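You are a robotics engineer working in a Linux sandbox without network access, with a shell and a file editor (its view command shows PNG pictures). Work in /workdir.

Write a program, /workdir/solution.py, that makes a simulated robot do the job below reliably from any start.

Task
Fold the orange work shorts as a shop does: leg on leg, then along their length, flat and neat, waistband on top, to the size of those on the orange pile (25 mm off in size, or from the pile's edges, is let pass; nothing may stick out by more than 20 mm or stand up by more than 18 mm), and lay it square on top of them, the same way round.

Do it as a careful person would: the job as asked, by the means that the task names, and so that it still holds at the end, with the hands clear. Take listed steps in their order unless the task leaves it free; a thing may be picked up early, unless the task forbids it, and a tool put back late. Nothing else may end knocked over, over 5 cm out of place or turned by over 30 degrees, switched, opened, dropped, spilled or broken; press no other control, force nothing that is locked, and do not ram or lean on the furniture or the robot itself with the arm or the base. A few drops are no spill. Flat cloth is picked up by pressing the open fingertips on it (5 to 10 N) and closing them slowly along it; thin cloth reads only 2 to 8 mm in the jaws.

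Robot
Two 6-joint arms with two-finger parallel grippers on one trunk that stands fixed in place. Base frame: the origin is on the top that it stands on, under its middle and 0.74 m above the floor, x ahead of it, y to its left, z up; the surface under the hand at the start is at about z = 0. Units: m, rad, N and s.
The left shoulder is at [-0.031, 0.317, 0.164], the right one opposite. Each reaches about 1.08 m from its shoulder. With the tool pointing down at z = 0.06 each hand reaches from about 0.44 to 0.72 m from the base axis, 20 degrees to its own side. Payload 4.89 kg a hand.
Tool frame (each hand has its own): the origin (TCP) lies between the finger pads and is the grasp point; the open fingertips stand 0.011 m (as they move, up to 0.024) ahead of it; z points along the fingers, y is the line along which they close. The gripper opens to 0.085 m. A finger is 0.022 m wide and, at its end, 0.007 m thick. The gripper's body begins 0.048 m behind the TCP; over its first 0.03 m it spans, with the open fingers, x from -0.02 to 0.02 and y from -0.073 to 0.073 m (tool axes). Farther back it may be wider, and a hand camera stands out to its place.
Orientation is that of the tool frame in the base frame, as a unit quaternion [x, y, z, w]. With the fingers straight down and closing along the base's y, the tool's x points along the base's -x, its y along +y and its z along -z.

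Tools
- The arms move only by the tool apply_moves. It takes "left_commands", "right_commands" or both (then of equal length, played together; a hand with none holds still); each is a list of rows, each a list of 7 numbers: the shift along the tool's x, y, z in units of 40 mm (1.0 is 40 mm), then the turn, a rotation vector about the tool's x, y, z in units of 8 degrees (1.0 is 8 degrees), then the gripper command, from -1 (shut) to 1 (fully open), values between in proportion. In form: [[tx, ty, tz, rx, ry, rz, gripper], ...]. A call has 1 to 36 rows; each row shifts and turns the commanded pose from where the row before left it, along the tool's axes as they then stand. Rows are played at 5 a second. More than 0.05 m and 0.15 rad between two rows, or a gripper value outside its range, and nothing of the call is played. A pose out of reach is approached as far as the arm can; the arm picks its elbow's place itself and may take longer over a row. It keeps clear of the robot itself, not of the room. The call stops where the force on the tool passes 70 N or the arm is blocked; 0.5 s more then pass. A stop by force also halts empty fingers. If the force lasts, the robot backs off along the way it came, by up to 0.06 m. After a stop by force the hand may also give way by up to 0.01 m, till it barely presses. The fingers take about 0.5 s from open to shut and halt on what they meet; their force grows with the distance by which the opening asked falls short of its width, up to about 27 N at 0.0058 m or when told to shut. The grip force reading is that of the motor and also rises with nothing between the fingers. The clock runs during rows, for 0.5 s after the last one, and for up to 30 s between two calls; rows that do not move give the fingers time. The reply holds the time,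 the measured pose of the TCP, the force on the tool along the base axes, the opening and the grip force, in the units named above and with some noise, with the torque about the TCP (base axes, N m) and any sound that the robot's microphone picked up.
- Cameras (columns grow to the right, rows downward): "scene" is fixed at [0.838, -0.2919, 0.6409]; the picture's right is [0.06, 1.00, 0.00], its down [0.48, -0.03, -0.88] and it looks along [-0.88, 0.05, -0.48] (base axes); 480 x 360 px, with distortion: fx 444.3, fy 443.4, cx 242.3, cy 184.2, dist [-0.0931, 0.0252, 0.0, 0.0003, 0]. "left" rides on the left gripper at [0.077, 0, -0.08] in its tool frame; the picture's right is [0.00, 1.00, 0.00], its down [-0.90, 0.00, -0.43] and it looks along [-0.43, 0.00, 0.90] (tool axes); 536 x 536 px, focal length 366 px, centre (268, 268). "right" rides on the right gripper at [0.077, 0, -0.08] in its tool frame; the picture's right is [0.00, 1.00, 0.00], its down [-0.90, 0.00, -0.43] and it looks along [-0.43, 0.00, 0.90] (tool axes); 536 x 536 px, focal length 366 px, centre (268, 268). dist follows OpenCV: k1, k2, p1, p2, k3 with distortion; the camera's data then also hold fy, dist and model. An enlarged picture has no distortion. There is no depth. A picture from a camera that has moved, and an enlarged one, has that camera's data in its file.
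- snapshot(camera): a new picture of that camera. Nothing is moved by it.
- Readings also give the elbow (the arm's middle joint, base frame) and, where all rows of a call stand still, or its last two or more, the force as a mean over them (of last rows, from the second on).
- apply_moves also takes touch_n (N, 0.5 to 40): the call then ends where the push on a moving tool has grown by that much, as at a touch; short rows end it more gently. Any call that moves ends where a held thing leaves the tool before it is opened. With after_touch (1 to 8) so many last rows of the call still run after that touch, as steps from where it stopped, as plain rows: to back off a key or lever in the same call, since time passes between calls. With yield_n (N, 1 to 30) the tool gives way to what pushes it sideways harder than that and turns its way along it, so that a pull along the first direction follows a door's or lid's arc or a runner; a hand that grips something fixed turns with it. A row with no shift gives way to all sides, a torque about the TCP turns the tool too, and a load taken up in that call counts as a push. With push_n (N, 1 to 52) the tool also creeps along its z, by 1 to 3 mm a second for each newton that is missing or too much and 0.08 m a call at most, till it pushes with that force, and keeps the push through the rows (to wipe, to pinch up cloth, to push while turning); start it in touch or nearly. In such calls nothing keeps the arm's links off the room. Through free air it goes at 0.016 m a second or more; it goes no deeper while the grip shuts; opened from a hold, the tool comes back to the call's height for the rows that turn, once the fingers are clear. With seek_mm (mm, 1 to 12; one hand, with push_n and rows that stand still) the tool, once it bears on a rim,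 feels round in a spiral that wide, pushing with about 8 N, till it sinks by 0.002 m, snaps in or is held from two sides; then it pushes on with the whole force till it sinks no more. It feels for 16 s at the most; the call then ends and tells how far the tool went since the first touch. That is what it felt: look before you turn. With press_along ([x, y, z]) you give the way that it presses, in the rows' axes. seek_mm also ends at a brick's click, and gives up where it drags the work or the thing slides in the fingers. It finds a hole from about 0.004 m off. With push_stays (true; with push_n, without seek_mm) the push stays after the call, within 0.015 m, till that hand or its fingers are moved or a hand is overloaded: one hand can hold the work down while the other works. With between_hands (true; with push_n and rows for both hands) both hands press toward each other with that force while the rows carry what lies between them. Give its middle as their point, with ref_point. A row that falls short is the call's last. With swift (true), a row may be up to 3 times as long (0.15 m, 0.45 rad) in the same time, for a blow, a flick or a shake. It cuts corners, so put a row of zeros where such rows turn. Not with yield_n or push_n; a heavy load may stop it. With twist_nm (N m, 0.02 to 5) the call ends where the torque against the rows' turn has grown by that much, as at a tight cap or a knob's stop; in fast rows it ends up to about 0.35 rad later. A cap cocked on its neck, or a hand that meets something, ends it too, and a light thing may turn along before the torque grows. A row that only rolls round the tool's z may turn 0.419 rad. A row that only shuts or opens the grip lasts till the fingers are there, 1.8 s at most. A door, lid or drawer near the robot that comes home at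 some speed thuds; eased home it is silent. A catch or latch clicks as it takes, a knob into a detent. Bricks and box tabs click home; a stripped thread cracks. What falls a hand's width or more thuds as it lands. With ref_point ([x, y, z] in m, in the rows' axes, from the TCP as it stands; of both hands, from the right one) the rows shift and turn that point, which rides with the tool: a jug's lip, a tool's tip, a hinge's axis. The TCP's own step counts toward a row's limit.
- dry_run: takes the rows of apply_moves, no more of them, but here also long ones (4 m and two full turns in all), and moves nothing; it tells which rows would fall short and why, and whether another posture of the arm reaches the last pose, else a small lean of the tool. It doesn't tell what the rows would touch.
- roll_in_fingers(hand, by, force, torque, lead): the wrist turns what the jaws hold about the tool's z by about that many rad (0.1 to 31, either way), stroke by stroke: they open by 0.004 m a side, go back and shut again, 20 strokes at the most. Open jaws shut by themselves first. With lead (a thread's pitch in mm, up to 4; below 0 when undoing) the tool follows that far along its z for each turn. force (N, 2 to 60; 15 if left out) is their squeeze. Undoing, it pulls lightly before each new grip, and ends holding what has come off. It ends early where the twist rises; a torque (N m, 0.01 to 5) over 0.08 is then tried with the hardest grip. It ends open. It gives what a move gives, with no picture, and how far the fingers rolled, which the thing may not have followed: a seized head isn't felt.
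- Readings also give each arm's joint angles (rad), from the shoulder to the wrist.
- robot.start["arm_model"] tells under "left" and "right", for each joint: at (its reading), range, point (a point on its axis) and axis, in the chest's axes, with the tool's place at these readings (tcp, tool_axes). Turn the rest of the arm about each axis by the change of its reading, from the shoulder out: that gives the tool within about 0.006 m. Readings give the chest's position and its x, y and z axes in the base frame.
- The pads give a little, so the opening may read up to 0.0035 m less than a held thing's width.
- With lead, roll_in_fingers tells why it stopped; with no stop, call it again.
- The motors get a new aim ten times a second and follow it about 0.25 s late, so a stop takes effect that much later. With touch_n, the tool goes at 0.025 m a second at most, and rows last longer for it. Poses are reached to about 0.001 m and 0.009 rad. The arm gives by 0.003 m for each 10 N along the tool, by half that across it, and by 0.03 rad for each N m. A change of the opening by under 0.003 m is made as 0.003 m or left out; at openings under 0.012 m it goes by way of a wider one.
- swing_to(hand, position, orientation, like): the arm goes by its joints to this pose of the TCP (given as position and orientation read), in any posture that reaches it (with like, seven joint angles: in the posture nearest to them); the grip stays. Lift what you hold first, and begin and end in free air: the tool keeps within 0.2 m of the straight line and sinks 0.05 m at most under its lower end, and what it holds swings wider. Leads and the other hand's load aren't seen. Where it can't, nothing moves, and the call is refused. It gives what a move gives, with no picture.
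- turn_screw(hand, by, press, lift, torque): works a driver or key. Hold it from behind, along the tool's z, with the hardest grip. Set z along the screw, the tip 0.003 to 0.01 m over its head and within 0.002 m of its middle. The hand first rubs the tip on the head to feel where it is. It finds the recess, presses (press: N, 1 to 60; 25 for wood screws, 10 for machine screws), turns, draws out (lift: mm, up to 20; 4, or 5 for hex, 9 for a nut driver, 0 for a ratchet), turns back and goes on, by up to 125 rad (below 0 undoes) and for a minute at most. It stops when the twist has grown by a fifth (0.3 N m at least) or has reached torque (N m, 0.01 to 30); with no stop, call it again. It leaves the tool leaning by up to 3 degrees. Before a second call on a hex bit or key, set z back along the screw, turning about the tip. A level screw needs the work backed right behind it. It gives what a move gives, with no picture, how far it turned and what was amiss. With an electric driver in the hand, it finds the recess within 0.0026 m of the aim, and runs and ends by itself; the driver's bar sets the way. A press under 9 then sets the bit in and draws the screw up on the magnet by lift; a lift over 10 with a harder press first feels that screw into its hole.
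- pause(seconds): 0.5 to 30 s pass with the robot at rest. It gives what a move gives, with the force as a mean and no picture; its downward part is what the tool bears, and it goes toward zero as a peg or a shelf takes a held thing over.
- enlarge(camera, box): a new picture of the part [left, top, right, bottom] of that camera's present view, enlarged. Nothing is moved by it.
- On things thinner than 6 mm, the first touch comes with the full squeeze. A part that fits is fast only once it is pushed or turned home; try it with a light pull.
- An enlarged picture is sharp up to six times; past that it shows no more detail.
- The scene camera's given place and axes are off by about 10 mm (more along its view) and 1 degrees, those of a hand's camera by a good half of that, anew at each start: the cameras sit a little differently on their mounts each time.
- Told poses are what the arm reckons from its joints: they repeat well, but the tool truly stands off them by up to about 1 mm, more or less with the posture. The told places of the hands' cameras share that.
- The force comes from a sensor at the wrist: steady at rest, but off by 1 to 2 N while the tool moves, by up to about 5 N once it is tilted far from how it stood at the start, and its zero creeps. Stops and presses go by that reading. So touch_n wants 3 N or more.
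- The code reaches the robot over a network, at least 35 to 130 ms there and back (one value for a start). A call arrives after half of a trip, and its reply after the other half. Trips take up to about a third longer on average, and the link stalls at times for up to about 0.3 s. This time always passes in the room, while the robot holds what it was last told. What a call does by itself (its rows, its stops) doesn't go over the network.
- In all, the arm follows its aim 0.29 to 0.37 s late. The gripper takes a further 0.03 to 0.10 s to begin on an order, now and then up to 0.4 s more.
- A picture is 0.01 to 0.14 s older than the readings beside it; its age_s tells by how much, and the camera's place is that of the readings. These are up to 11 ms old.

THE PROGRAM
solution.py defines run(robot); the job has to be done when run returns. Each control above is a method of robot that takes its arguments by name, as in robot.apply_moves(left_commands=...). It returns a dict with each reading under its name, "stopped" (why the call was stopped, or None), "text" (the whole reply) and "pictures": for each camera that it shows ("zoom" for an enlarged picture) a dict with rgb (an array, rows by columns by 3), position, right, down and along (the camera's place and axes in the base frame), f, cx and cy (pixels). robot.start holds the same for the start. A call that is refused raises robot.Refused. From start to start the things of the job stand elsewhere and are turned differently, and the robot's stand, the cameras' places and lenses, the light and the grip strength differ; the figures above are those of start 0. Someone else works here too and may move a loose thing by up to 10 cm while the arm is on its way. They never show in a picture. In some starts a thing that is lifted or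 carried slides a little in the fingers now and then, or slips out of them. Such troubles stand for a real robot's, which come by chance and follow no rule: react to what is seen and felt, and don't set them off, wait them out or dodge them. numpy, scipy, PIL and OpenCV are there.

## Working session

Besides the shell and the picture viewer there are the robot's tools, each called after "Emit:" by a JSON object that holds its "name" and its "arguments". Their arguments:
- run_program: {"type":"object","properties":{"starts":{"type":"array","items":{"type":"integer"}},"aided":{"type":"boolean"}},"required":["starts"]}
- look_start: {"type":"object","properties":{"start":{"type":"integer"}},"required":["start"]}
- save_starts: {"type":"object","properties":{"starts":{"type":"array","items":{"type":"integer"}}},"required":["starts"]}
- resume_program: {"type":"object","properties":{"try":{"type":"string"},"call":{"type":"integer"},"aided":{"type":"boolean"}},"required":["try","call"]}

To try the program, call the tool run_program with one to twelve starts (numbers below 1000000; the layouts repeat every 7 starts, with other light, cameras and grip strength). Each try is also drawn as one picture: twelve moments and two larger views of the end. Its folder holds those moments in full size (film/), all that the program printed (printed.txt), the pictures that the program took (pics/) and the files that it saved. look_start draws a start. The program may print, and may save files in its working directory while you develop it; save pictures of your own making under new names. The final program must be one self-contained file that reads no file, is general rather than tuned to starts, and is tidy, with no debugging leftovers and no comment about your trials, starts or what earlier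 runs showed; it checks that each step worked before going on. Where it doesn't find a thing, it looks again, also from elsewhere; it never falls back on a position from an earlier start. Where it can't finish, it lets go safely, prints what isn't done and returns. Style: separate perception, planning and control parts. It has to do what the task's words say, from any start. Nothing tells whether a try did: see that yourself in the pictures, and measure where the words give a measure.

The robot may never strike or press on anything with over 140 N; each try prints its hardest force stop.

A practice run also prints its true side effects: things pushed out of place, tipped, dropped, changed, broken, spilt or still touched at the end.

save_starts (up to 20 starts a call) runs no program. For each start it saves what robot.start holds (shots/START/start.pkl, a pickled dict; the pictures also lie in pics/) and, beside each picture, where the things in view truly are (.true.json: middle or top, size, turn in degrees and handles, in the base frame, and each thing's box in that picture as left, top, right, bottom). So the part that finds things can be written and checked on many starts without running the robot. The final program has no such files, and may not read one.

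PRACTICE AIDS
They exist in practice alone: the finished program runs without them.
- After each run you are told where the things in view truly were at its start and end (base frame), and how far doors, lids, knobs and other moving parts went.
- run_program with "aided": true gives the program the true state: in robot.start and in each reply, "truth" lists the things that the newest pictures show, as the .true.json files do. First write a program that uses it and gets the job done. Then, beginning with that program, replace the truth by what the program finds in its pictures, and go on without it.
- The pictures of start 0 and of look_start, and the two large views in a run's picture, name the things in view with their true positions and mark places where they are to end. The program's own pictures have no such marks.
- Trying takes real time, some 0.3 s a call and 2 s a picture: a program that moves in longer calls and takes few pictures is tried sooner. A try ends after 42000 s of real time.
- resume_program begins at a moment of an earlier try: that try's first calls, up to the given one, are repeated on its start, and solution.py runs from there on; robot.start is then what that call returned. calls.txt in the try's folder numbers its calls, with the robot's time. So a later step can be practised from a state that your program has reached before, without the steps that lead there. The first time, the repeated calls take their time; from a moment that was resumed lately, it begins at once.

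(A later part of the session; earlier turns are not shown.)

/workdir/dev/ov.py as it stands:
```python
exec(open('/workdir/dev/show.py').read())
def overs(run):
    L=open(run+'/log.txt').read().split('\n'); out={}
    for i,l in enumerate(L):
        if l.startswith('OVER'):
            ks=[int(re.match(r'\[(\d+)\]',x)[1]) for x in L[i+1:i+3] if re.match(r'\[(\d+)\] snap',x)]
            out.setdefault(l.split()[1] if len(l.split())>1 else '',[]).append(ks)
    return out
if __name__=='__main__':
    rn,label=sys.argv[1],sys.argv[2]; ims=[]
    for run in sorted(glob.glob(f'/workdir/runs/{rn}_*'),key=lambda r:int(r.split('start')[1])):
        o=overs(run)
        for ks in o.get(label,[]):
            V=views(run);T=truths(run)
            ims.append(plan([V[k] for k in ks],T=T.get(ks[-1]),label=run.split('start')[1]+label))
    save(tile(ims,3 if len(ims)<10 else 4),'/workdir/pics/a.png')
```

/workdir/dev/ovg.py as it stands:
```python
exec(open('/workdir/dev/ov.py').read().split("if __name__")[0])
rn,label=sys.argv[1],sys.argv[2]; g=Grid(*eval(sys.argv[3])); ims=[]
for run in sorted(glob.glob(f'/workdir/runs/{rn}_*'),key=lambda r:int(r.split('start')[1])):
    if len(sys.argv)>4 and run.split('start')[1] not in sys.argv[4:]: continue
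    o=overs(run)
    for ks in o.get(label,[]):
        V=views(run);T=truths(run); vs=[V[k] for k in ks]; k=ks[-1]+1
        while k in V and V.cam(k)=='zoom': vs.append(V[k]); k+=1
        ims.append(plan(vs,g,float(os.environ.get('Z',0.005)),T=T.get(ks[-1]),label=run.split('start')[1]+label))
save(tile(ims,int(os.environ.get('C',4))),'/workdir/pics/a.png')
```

Emit:
{"name": "run_program", "arguments": {"starts": [72,73,74,75,76,77,78,79,80,81,82,83], "aided": true}}

```text
start 72: the program ran to its end; ended at 90 s after 62 calls; force stops 0; side effects: none; picture: runs/016_start72/film.png
truly, at the start (base frame, m): orange work shorts middle [0.077, -0.173, 0.03], its own corners (two of the hem, then the upper outer ends) [[0.02, -0.175, 0.001], [0.109, -0.068, 0.002], [0.053, -0.143, 0.029], [0.187, -0.122, 0.002]], the middle of its top edge [0.156, -0.108, 0.002], 22% lying open
truly, at the end (base frame, m): orange work shorts middle [0.369, 0.265, 0.028], its own corners (two of the hem, then the upper outer ends) [[0.486, 0.21, 0.002], [0.52, 0.272, 0.007], [0.436, 0.302, 0.004], [0.424, 0.33, 0.001]], the middle of its top edge [0.265, 0.272, 0.006], 19% lying open

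start 73: the program ran to its end; ended at 117 s after 64 calls; force stops 0; side effects: none; picture: runs/016_start73/film.png
truly, at the start (base frame, m): orange work shorts middle [0.077, -0.173, 0.03], its own corners (two of the hem, then the upper outer ends) [[0.02, -0.175, 0.001], [0.109, -0.068, 0.002], [0.053, -0.143, 0.029], [0.187, -0.122, 0.002]], the middle of its top edge [0.156, -0.108, 0.002], 22% lying open
truly, at the end (base frame, m): orange work shorts middle [0.159, -0.032, 0.018], its own corners (two of the hem, then the upper outer ends) [[0.292, -0.225, 0.002], [0.195, 0.264, 0.002], [0.174, 0.1, 0.004], [0.112, -0.261, 0.01]], the middle of its top edge [0.155, -0.083, 0.001], 38% lying open

start 74: the program ran to its end; ended at 159 s after 119 calls; force stops 0; side effects: ws shorts is still touched; picture: runs/016_start74/film.png
truly, at the start (base frame, m): orange work shorts middle [0.077, -0.173, 0.03], its own corners (two of the hem, then the upper outer ends) [[0.02, -0.175, 0.001], [0.109, -0.068, 0.002], [0.053, -0.143, 0.029], [0.187, -0.122, 0.002]], the middle of its top edge [0.156, -0.108, 0.002], 22% lying open; folded orange shorts middle [0.206, -0.673, 0.024], turned -77.0 degrees; folded orange shorts middle [0.192, -0.682, 0.008], turned -79.0 degrees
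truly, at the end (base frame, m): orange work shorts middle [0.201, -0.558, 0.036], its own corners (two of the hem, then the upper outer ends) [[0.247, -0.765, 0.033], [0.23, -0.421, 0.002], [0.359, -0.391, 0.001], [0.332, -0.656, 0.049]], the middle of its top edge [0.329, -0.545, 0.065], 41% lying open; folded orange shorts middle [0.205, -0.665, 0.024], turned -77.0 degrees

start 75: the program ran to its end; ended at 115 s after 64 calls; force stops 0; side effects: none; picture: runs/016_start75/film.png
truly, at the start (base frame, m): orange work shorts middle [0.077, -0.173, 0.03], its own corners (two of the hem, then the upper outer ends) [[0.02, -0.175, 0.001], [0.109, -0.068, 0.002], [0.053, -0.143, 0.029], [0.187, -0.122, 0.002]], the middle of its top edge [0.156, -0.108, 0.002], 22% lying open; folded orange shorts middle [0.132, -0.688, 0.024], turned -77.0 degrees; folded orange shorts middle [0.117, -0.696, 0.008], turned -79.0 degrees
truly, at the end (base frame, m): orange work shorts middle [0.177, 0.001, 0.016], its own corners (two of the hem, then the upper outer ends) [[0.162, -0.25, 0.009], [0.204, 0.196, 0.006], [0.256, 0.2, 0.005], [0.288, -0.164, 0.013]], the middle of its top edge [0.289, 0.015, 0.002], 37% lying open

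start 76: the program ran to its end; ended at 75 s after 43 calls; force stops 0; side effects: none; picture: runs/016_start76/film.png
truly, at the start (base frame, m): orange work shorts middle [0.077, -0.173, 0.03], its own corners (two of the hem, then the upper outer ends) [[0.02, -0.175, 0.001], [0.109, -0.068, 0.002], [0.053, -0.143, 0.029], [0.187, -0.122, 0.002]], the middle of its top edge [0.156, -0.108, 0.002], 22% lying open
truly, at the end (base frame, m): orange work shorts middle [0.323, -0.009, 0.005], its own corners (two of the hem, then the upper outer ends) [[0.509, -0.19, 0.007], [0.515, 0.251, 0.001], [0.113, 0.165, 0.036], [0.12, -0.181, 0.033]], the middle of its top edge [0.08, -0.024, 0.006], 90% lying open

start 77: the program ran to its end; ended at 100 s after 63 calls; force stops 0; side effects: none; picture: runs/016_start77/film.png
truly, at the start (base frame, m): orange work shorts middle [0.077, -0.173, 0.03], its own corners (two of the hem, then the upper outer ends) [[0.02, -0.175, 0.001], [0.109, -0.068, 0.002], [0.053, -0.143, 0.029], [0.187, -0.122, 0.002]], the middle of its top edge [0.156, -0.108, 0.002], 22% lying open; folded orange shorts middle [0.207, -0.687, 0.024], turned -84.0 degrees; folded orange shorts middle [0.19, -0.699, 0.008], turned -86.0 degrees
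truly, at the end (base frame, m): orange work shorts middle [0.296, -0.013, 0.007], its own corners (two of the hem, then the upper outer ends) [[0.445, -0.23, 0.002], [0.492, 0.29, 0.002], [0.138, 0.164, 0.011], [0.154, -0.18, 0.032]], the middle of its top edge [0.162, -0.016, 0.014], 78% lying open

start 78: the program ran to its end; ended at 159 s after 121 calls; force stops 0; side effects: none; picture: runs/016_start78/film.png
truly, at the start (base frame, m): orange work shorts middle [0.077, -0.173, 0.03], its own corners (two of the hem, then the upper outer ends) [[0.02, -0.175, 0.001], [0.109, -0.068, 0.002], [0.053, -0.143, 0.029], [0.187, -0.122, 0.002]], the middle of its top edge [0.156, -0.108, 0.002], 22% lying open
truly, at the end (base frame, m): orange work shorts middle [0.05, -0.659, 0.042], its own corners (two of the hem, then the upper outer ends) [[0.087, -0.76, 0.034], [0.116, -0.834, 0.042], [0.215, -0.706, 0.05], [0.198, -0.68, 0.071]], the middle of its top edge [0.205, -0.518, 0.047], 33% lying open

start 79: the program ran to its end; ended at 191 s after 134 calls; force stops 0; side effects: none; picture: runs/016_start79/film.png
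truly, at the start (base frame, m): orange work shorts middle [0.077, -0.173, 0.03], its own corners (two of the hem, then the upper outer ends) [[0.02, -0.175, 0.001], [0.109, -0.068, 0.002], [0.053, -0.143, 0.029], [0.187, -0.122, 0.002]], the middle of its top edge [0.156, -0.108, 0.002], 22% lying open
truly, at the end (base frame, m): orange work shorts middle [0.101, -0.663, 0.042], its own corners (two of the hem, then the upper outer ends) [[0.143, -0.807, 0.034], [0.182, -0.836, 0.033], [0.27, -0.693, 0.044], [0.271, -0.672, 0.054]], the middle of its top edge [0.246, -0.514, 0.039], 33% lying open; folded orange shorts middle [0.137, -0.677, 0.024], turned -79.0 degrees

start 80: the program ran to its end; ended at 96 s after 51 calls; force stops 0; side effects: none; picture: runs/016_start80/film.png
truly, at the start (base frame, m): orange work shorts middle [0.077, -0.173, 0.03], its own corners (two of the hem, then the upper outer ends) [[0.02, -0.175, 0.001], [0.109, -0.068, 0.002], [0.053, -0.143, 0.029], [0.187, -0.122, 0.002]], the middle of its top edge [0.156, -0.108, 0.002], 22% lying open
truly, at the end (base frame, m): orange work shorts middle [0.162, -0.037, 0.015], its own corners (two of the hem, then the upper outer ends) [[0.268, -0.212, 0.002], [0.14, 0.271, 0.012], [0.128, 0.08, 0.007], [0.138, -0.267, 0.001]], the middle of its top edge [0.149, -0.111, 0.002], 40% lying open

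start 81: the program ran to its end; ended at 93 s after 56 calls; force stops 0; side effects: none; picture: runs/016_start81/film.png
truly, at the start (base frame, m): orange work shorts middle [0.077, -0.173, 0.03], its own corners (two of the hem, then the upper outer ends) [[0.02, -0.175, 0.001], [0.109, -0.068, 0.002], [0.053, -0.143, 0.029], [0.187, -0.122, 0.002]], the middle of its top edge [0.156, -0.108, 0.002], 22% lying open; folded orange shorts middle [0.206, -0.673, 0.024], turned -77.0 degrees
truly, at the end (base frame, m): orange work shorts middle [0.302, -0.007, 0.008], its own corners (two of the hem, then the upper outer ends) [[0.48, -0.252, 0.01], [0.479, 0.294, 0.011], [0.151, 0.168, 0.021], [0.148, -0.178, 0.013]], the middle of its top edge [0.163, -0.012, 0.008], 79% lying open

start 82: the program ran to its end; ended at 79 s after 38 calls; force stops 0; side effects: none; picture: runs/016_start82/film.png
truly, at the start (base frame, m): orange work shorts middle [0.077, -0.173, 0.03], its own corners (two of the hem, then the upper outer ends) [[0.02, -0.175, 0.001], [0.109, -0.068, 0.002], [0.053, -0.143, 0.029], [0.187, -0.122, 0.002]], the middle of its top edge [0.156, -0.108, 0.002], 22% lying open; folded orange shorts middle [0.132, -0.688, 0.024], turned -77.0 degrees; folded orange shorts middle [0.117, -0.696, 0.008], turned -79.0 degrees
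truly, at the end (base frame, m): orange work shorts middle [0.178, -0.07, 0.021], its own corners (two of the hem, then the upper outer ends) [[0.172, -0.276, 0.001], [0.147, 0.326, 0.01], [0.17, -0.072, 0.001], [0.152, -0.314, 0.017]], the middle of its top edge [0.12, -0.178, 0.006], 33% lying open

start 83: the program ran to its end; ended at 122 s after 63 calls; force stops 0; side effects: ws shorts is still touched; picture: runs/016_start83/film.png
truly, at the start (base frame, m): orange work shorts middle [0.077, -0.173, 0.03], its own corners (two of the hem, then the upper outer ends) [[0.02, -0.175, 0.001], [0.109, -0.068, 0.002], [0.053, -0.143, 0.029], [0.187, -0.122, 0.002]], the middle of its top edge [0.156, -0.108, 0.002], 22% lying open
truly, at the end (base frame, m): orange work shorts middle [0.176, -0.05, 0.013], its own corners (two of the hem, then the upper outer ends) [[0.217, -0.321, 0.003], [0.099, 0.275, 0.002], [0.036, -0.031, 0.023], [0.246, -0.293, 0.006]], the middle of its top edge [0.118, -0.159, 0.019], 40% lying open
```

```bash
cd /workdir; for s in $(seq 72 83); do echo == $s k=$((s%12)); grep -E '^[A-Z]' runs/016_start$s/log.txt | grep -vE 'OVER|SCENE|HANG|LETGO|^END' | cut -c1-200; done
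```

```text
== 72 k=0
WAIST None None 0.0
GRASP [ 0.176 -0.154] 0.04978
TIP [ 0.412 -0.147] -92 H1 0.016
TIP [0.277 0.135] 72 H0 0.032
SPAN 0.619
WAIST [ 0.475 -0.023] 179.94855008180622 0.9857142857142858
SPAN 0.334
FLAT [ 0.08 -0.01] 1.4 0.86 short [ 0.011 -0.001  0.004  0.006  0.001  0.005  0.006  0.004  0.008  0.003] crotch [-0.003  0.284]
STRIP [ 0.079 -0.001] 1.7971009153143243 [-0.002  0.223] [0.001 0.259] [0.004 0.277] [0.031 0.283]
HALF H,W,C [ 0.18   0.417  0.276  0.479  0.169  0.016  0.179  0.027  0.012 -0.002] top 0.047 {}
MISHAP the left hand fell short
== 73 k=1
WAIST None None 0.0
GRASP [ 0.182 -0.162] 0.051067999999999995
TIP [ 0.425 -0.149] -95 H1 0.017
TIP [0.263 0.139] 84 H0 0.046
SPAN 0.63
WAIST [ 0.468 -0.01 ] -177.9847678111247 1.0
SPAN 0.351
FLAT [ 0.107 -0.002] 0.0 0.61 short [-0.02  -0.009 -0.02  -0.004 -0.009  0.003 -0.021 -0.007 -0.004  0.001] crotch [-0.004  0.237]
WAIST [ 0.109 -0.025] -0.056081087607168456 0.7285714285714285
SPAN 0.367
FLAT [ 0.129 -0.019] 5.7 0.49 short [-0.011 -0.039 -0.008 -0.015  0.002 -0.001 -0.004 -0.005  0.02   0.012] crotch [0.008 0.231]
WAIST [0.302 0.261] -75.54371594017573 0.5285714285714286
GRASP [ 0.42  -0.235] 0.186504
TIP [ 0.493 -0.051] -113 H1 0.134
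TIP [0.415 0.303] 90 H0 0.093
SPAN 0.529
WAIST [ 0.072 -0.029] -12.533779597047442 0.6285714285714286
== 74 k=2
WAIST None None 0.0
GRASP [ 0.178 -0.156] 0.050428
TIP [ 0.45  -0.151] -92 H1 0.016
TIP [0.305 0.105] 86 H0 0.016
SPAN 0.63
WAIST [ 0.48  -0.007] -179.33120750578303 1.0
SPAN 0.336
FLAT [ 0.078 -0.009] 1.3 0.91 short [ 0.001 -0.     0.003  0.007  0.003  0.005  0.005  0.006  0.005  0.013] crotch [-0.002  0.284]
STRIP [ 0.083 -0.018] 2.514779227346293 [-0.001  0.244] [0.002 0.282] [0.017 0.298] [0.027 0.283]
HALF H,W,C [ 0.272  0.471  0.224  0.444  0.187  0.022  0.157  0.036  0.008 -0.001] top 0.037 {}
PACKET [0.252 0.293] -89.59793095429443 u -0.00200345944143361 0.3092379997736491 v -0.002529762271932813 0.28462807941950624
FIRST H,W,C [ 0.265  0.153  0.303  0.086  0.202  0.004  0.157  0.013  0.012 -0.002] top 0.044 {}
PILE [ 0.202 -0.672] 12.333604984271346 0.98 ([0.206, -0.673, 0.024], 13.0)
PILE [ 0.354 -0.649] 2.8135449598311766 0.99 ([0.358, -0.651, 0.024], 4.0)
PILE [ 0.367 -0.191] -2.9438661997453437 0.98 ([0.371, -0.193, 0.024], -2.0)
PLACED H,W,C [ 0.262  0.109 -0.083  0.069 -0.063 -0.012  0.173  0.006  0.087 -0.007] top 0.081 {}
PILE [ 0.325 -0.66 ] -7.912470640051197 0.47 ([0.326, -0.664, 0.024], -4.0)
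PILE [ 0.203 -0.662] 7.8719562503818565 0.47 ([0.205, -0.665, 0.024], 13.0)
== 75 k=3
WAIST None None 0.0
GRASP [ 0.174 -0.156] 0.050595999999999995
TIP [ 0.407 -0.159] -93 H1 0.016
TIP [0.283 0.125] 64 H0 0.017
SPAN 0.63
WAIST [ 0.479 -0.008] 179.93061130706985 1.0
SPAN 0.352
FLAT [ 0.116 -0.011] -1.3 0.66 short [-0.004 -0.021 -0.004 -0.016  0.007 -0.007 -0.004 -0.016  0.005 -0.008] crotch [0.01  0.238]
WAIST [0.117 0.008] -1.5756788734521194 0.7571428571428571
SPAN 0.39
FLAT [0.122 0.011] -2.4 0.59 short [-0.043 -0.    -0.035  0.002 -0.028  0.002 -0.028 -0.005 -0.02  -0.002] crotch [-0.027  0.231]
WAIST [0.302 0.247] -72.41634951560985 0.5571428571428572
GRASP [ 0.452 -0.278] 0.19277999999999998
TIP [ 0.37  -0.013] -106 H1 0.125
TIP [0.455 0.226] 95 H0 0.059
SPAN 0.542
WAIST [0.089 0.05 ] 0.20418131464236922 0.6571428571428571
== 76 k=4
WAIST None None 0.0
GRASP [ 0.18 -0.16] 0.050476
TIP [ 0.411 -0.161] -91 H1 0.016
TIP [0.351 0.139] 99 H0 0.015
SPAN 0.63
WAIST [ 0.463 -0.014] 178.67093821899476 0.9428571428571428
SPAN 0.334
FLAT [ 0.085 -0.012] 1.1 0.85 short [0.006 0.001 0.003 0.005 0.001 0.003 0.003 0.002 0.004 0.001] crotch [-0.001  0.281]
MISHAP left is empty
== 77 k=5
WAIST None None 0.0
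GRASP [ 0.174 -0.156] 0.050727999999999995
TIP [ 0.435 -0.163] -95 H1 0.017
TIP [0.264 0.123] 71 H0 0.038
SPAN 0.63
WAIST [ 0.462 -0.021] -178.72084477766964 0.9857142857142858
SPAN 0.344
FLAT [0.114 0.002] -2.4 0.67 short [-0.021 -0.007 -0.018 -0.    -0.006  0.002 -0.016 -0.009  0.002  0.   ] crotch [-0.     0.238]
WAIST [0.114 0.004] -2.146033243715806 0.7571428571428571
SPAN 0.356
FLAT [ 0.111 -0.004] 0.3 0.61 short [-0.016  0.001 -0.025 -0.001 -0.022  0.006 -0.028 -0.004 -0.019 -0.004] crotch [-0.009  0.239]
WAIST [ 0.111 -0.   ] 0.47019997766949473 0.7428571428571429
SPAN 0.346
FLAT [ 0.111 -0.013] 1.6 0.67 short [-0.005 -0.    -0.023  0.003 -0.     0.006 -0.002 -0.002  0.026 -0.005] crotch [-0.016  0.238]
== 78 k=6
WAIST None None 0.0
GRASP [ 0.18 -0.16] 0.050527999999999997
TIP [ 0.401 -0.147] -87 H1 0.017
TIP [0.355 0.113] 83 H0 0.032
SPAN 0.627
WAIST [ 0.449 -0.039] 177.76213842520895 1.0
SPAN 0.341
FLAT [ 0.08  -0.005] -0.3 0.88 short [0.006 0.001 0.004 0.006 0.005 0.003 0.01  0.002 0.015 0.004] crotch [-0.001  0.286]
STRIP [ 0.079 -0.009] -1.8243266906480702 [-0.     0.246] [0.004 0.28 ] [0.014 0.302] [0.033 0.311]
HALF H,W,C [ 0.161  0.339  0.313  0.466  0.18   0.009  0.177  0.02   0.001 -0.001] top 0.041 {}
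PACKET [0.25  0.297] -88.74371497104367 u -0.002464319785036519 0.31532769462908955 v -0.00419416703627663 0.29427793105601485
FIRST H,W,C [ 0.244  0.156  0.315  0.136  0.194 -0.001  0.167  0.015  0.005 -0.001] top 0.043 {}
PILE [ 0.079 -0.67 ] 0.9964262965471562 0.86 ([0.082, -0.67, 0.024], 1.0)
PILE [ 0.356 -0.653] 7.150568411773975 0.96 ([0.357, -0.655, 0.024], 8.0)
PILE [ 0.37  -0.199] -4.371007622730076 0.97 ([0.374, -0.2, 0.024], -3.0)
PLACED H,W,C [0.237 0.129 0.311 0.104 0.188 0.001 0.162 0.018 0.    0.002] top 0.074 {}
PILE [ 0.341 -0.663] -0.15957571059834663 0.55 ([0.339, -0.667, 0.024], 0.0)
PILE [ 0.086 -0.677] 0.5527843509961485 0.58 ([0.084, -0.678, 0.024], 3.0)
== 79 k=7
WAIST None None 0.0
GRASP [ 0.174 -0.154] 0.05064
TIP [ 0.427 -0.153] -95 H1 0.017
TIP [0.29  0.143] 88 H0 0.051
SPAN 0.63
WAIST [ 0.461 -0.023] 179.81766493870362 1.0
SPAN 0.354
FLAT [0.089 0.004] -9.1 0.72 short [ 0.     0.014  0.008  0.004  0.032 -0.004  0.055 -0.01   0.078 -0.01 ] crotch [0.004 0.284]
WAIST [0.09  0.003] -9.65432759755845 0.9
SPAN 0.363
FLAT [0.106 0.001] 1.6 0.9 short [ 0.003  0.004  0.005  0.003  0.01   0.002  0.004 -0.     0.012 -0.001] crotch [-0.003  0.288]
STRIP [ 0.103 -0.009] 1.517577328986802 [-0.001  0.247] [0.003 0.279] [0.016 0.3  ] [0.035 0.311]
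HALF H,W,C [ 0.277  0.451  0.31   0.476  0.178  0.005  0.162 -0.     0.008  0.001] top 0.041 {}
PACKET [0.25  0.303] -89.84922198091603 u -0.004584194653093129 0.3177252156348148 v -0.002438149452405712 0.2917345161564716
FIRST H,W,C [ 0.281  0.152  0.313  0.127  0.187  0.005  0.164 -0.001  0.005  0.004] top 0.043 {}
PILE [ 0.132 -0.676] 8.159469069525812 0.92 ([0.135, -0.678, 0.024], 9.0)
PILE [ 0.353 -0.65 ] 6.140608006821481 0.97 ([0.356, -0.652, 0.024], 7.0)
PILE [ 0.37  -0.188] -4.839786903302183 0.97 ([0.373, -0.192, 0.024], -4.0)
PLACED H,W,C [ 0.285  0.147  0.319  0.116  0.195  0.002  0.175 -0.001  0.014 -0.004] top 0.063 {}
PILE [ 0.338 -0.657] -2.3276331176070926 0.58 ([0.336, -0.66, 0.024], 0.0)
PILE [ 0.138 -0.674] 8.29393811319187 0.57 ([0.137, -0.677, 0.024], 11.0)
== 80 k=8
WAIST None None 0.0
GRASP [ 0.176 -0.156] 0.050159999999999996
TIP [ 0.445 -0.149] -97 H1 0.017
TIP [0.345 0.131] 82 H0 0.048
SPAN 0.63
WAIST [ 0.441 -0.031] 179.0315237329312 1.0
SPAN 0.338
FLAT [ 0.082 -0.008] 0.7 0.62 short [ 0.004  0.007  0.002  0.02  -0.     0.03   0.005  0.035  0.006  0.039] crotch [-0.004  0.284]
WAIST [ 0.082 -0.006] 0.2257933975390074 0.6571428571428571
GRASP [ 0.466 -0.26 ] 0.20735599999999998
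TIP [ 0.398 -0.043] -114 H1 0.129
TIP [0.377 0.274] 94 W3 0.109
SPAN 0.539
WAIST [ 0.074 -0.051] -5.7030628084351065 0.5857142857142857
== 81 k=9
WAIST None None 0.0
GRASP [ 0.184 -0.164] 0.050356
TIP [ 0.432 -0.135] -102 H1 0.01
TIP [0.467 0.151] 105 H0 0.043
SPAN 0.63
WAIST [ 0.409 -0.031] 173.11457573968153 0.7428571428571429
SPAN 0.33
FLAT [ 0.11  -0.011] -0.5 0.93 short [-0.001 -0.004 -0.002 -0.002  0.001  0.004 -0.01  -0.01   0.002 -0.001] crotch [-0.005  0.238]
WAIST [ 0.11  -0.012] -0.38260038780944683 0.9142857142857143
MISHAP right is empty
WAIST [ 0.109 -0.011] 0.12201826222622003 0.8714285714285714
SPAN 0.352
FLAT [ 0.112 -0.009] -0.3 0.74 short [ 0.001 -0.009  0.005  0.013  0.003  0.015 -0.009 -0.005  0.005 -0.014] crotch [-0.002  0.24 ]
== 82 k=10
WAIST None None 0.0
GRASP [ 0.174 -0.156] 0.050876
TIP [ 0.417 -0.157] -95 H1 0.016
TIP [0.275 0.127] 68 H0 0.024
SPAN 0.63
WAIST [0.112 0.144] -3.0348000926353507 0.6
GRASP [ 0.152 -0.266] 0.080112
TIP [ 0.352 -0.029] -93 H1 0.013
TIP [0.436 0.155] 107 H0 0.034
SPAN 0.63
WAIST [ 0.099 -0.083] -3.5288986550856407 0.5428571428571428
== 83 k=11
WAIST None None 0.0
GRASP [ 0.176 -0.156] 0.051028
TIP [ 0.428 -0.155] -91 H1 0.017
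TIP [0.259 0.127] 81 H0 0.044
SPAN 0.616
WAIST [ 0.465 -0.029] 179.24380805382884 0.9857142857142858
SPAN 0.364
FLAT [0.115 0.008] -3.0 0.67 short [-0.03  -0.003 -0.028 -0.001 -0.018  0.005 -0.029 -0.006 -0.022  0.002] crotch [-0.011  0.242]
WAIST [ 0.114 -0.024] -2.5050170287127003 0.7571428571428571
SPAN 0.392
MISHAP right is empty
WAIST [0.293 0.108] 73.85752186004885 0.6142857142857143
GRASP [0.346 0.122] 0.056304
TIP [ 0.454 -0.169] -89 H1 0.016
TIP [0.35  0.133] 90 H0 0.018
SPAN 0.63
WAIST [ 0.26  -0.089] -168.09653488382003 0.5857142857142857
```

```bash
cd /workdir; python3 dev/ov.py 016 HH; cp pics/a.png pics/b.png; python3 dev/ov.py 016 flat
```

```text
(no output)
```

View /workdir/pics/b.png

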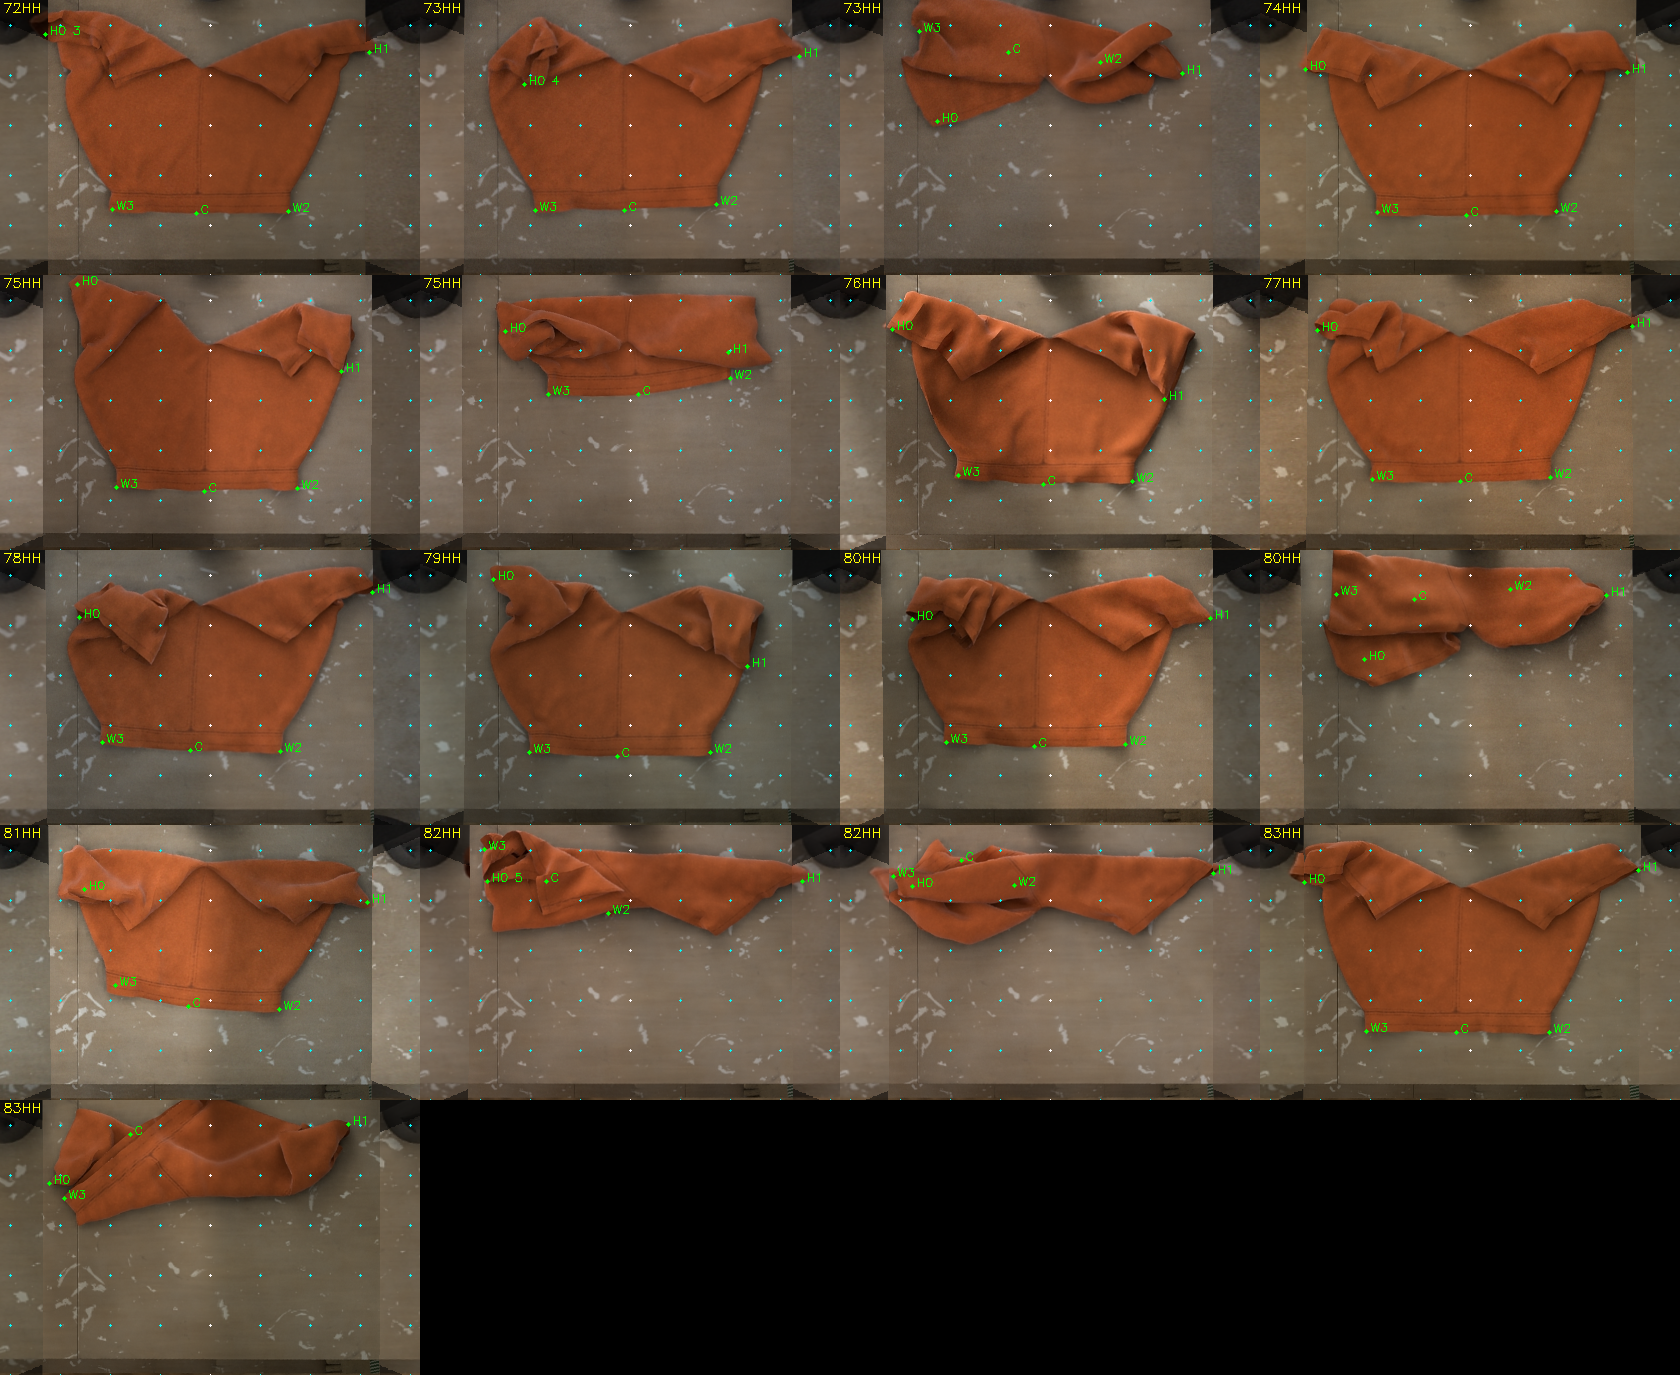

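View /workdir/pics/a.png

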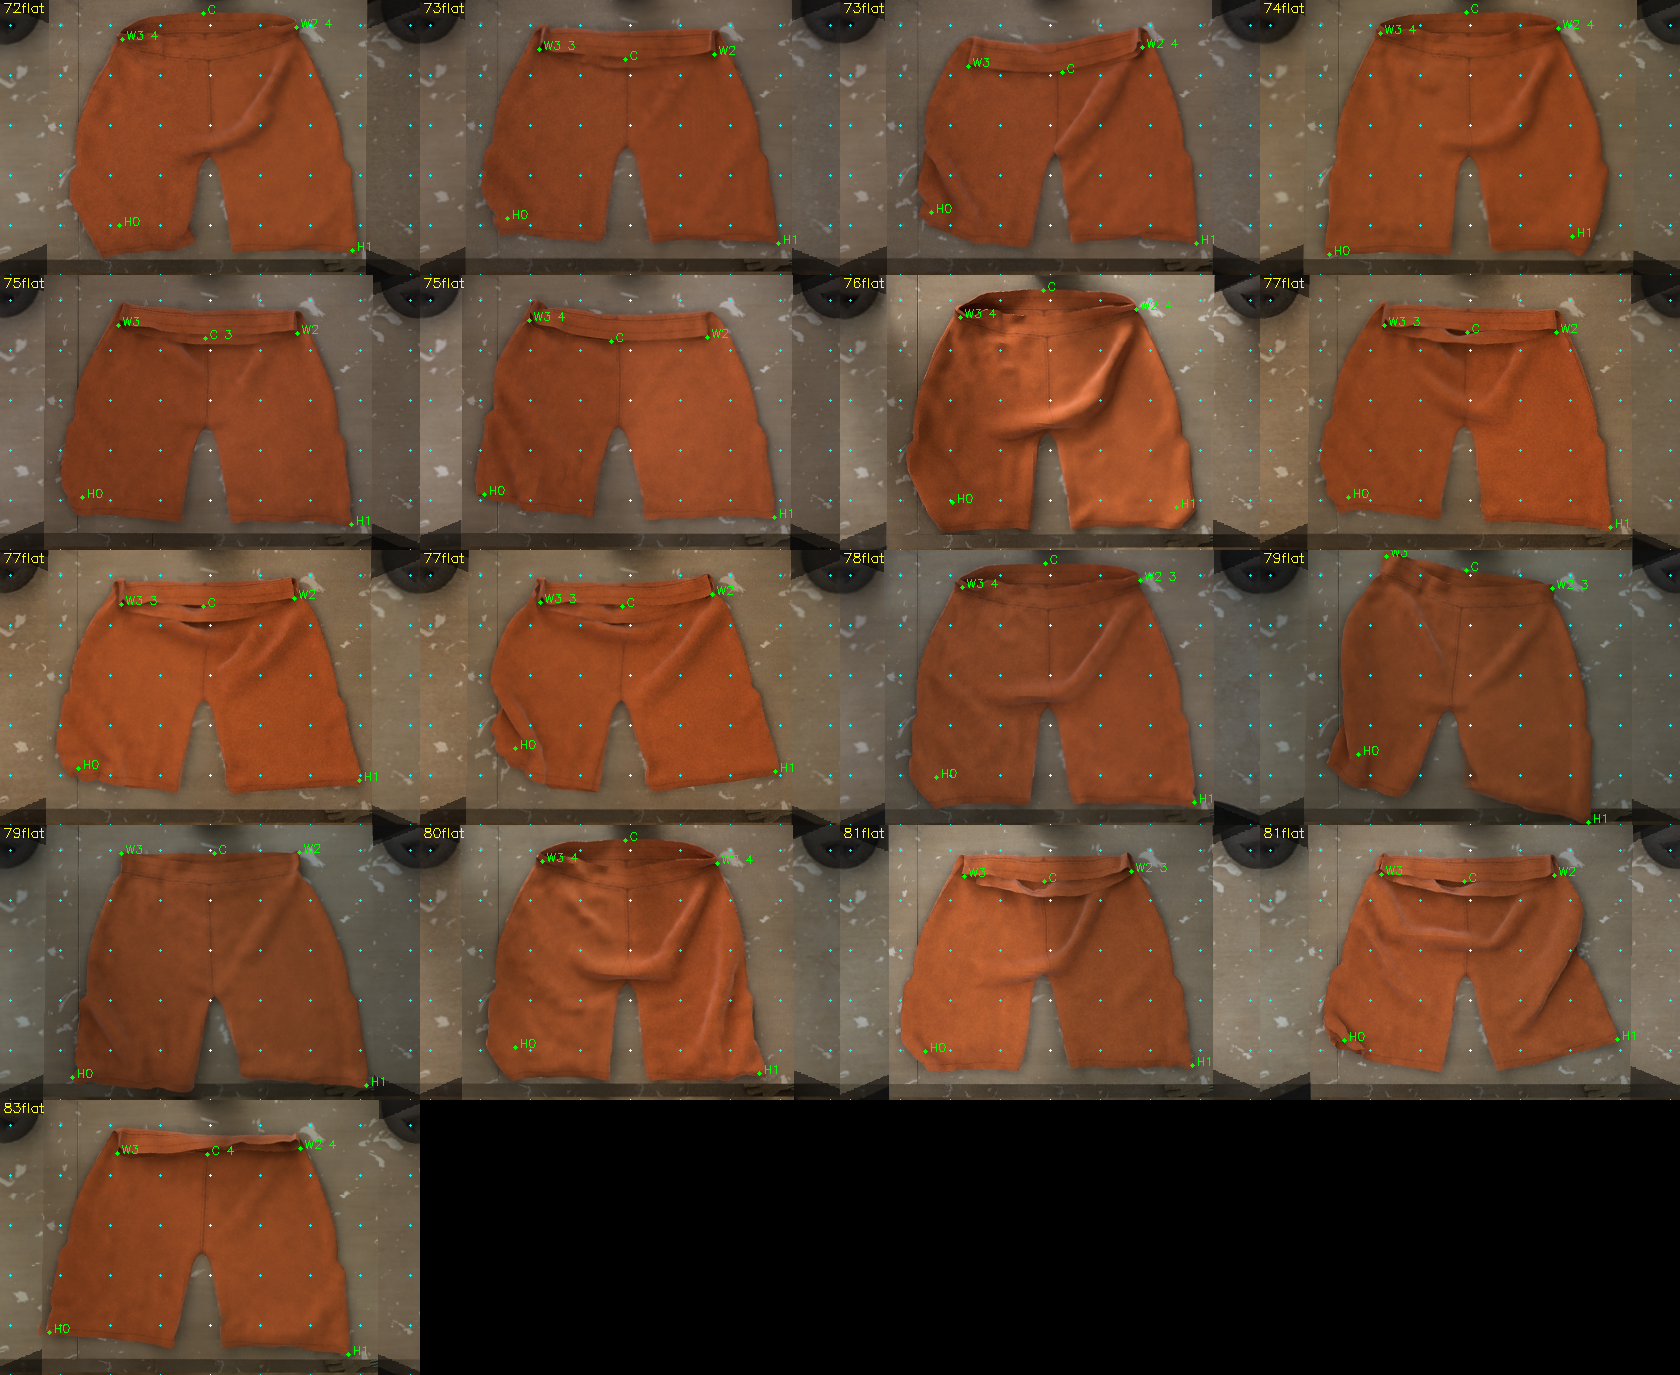

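```bash
cd /workdir; python3 dev/ovg.py 016 half "0.04,0.6,-0.06,0.36,0.001"; cp pics/a.png pics/b.png;  Z=0.012 python3 dev/ovg.py 016 packet "0.2,0.6,-0.04,0.36,0.001"; cp pics/a.png pics/c.png; Z=0.042 python3 dev/ovg.py 016 placed "0.17,0.57,-0.42,0.1,0.001"; python3 - <<'E'
import cv2,numpy as np
a=cv2.imread('/workdir/pics/c.png');b=cv2.imread('/workdir/pics/a.png'); w=max(a.shape[1],b.shape[1])
cv2.imwrite('/workdir/pics/a.png',np.vstack([np.pad(x,((0,0),(0,w-x.shape[1]),(0,0))) for x in (a,b)]))
E
```

```text
(no output)
```

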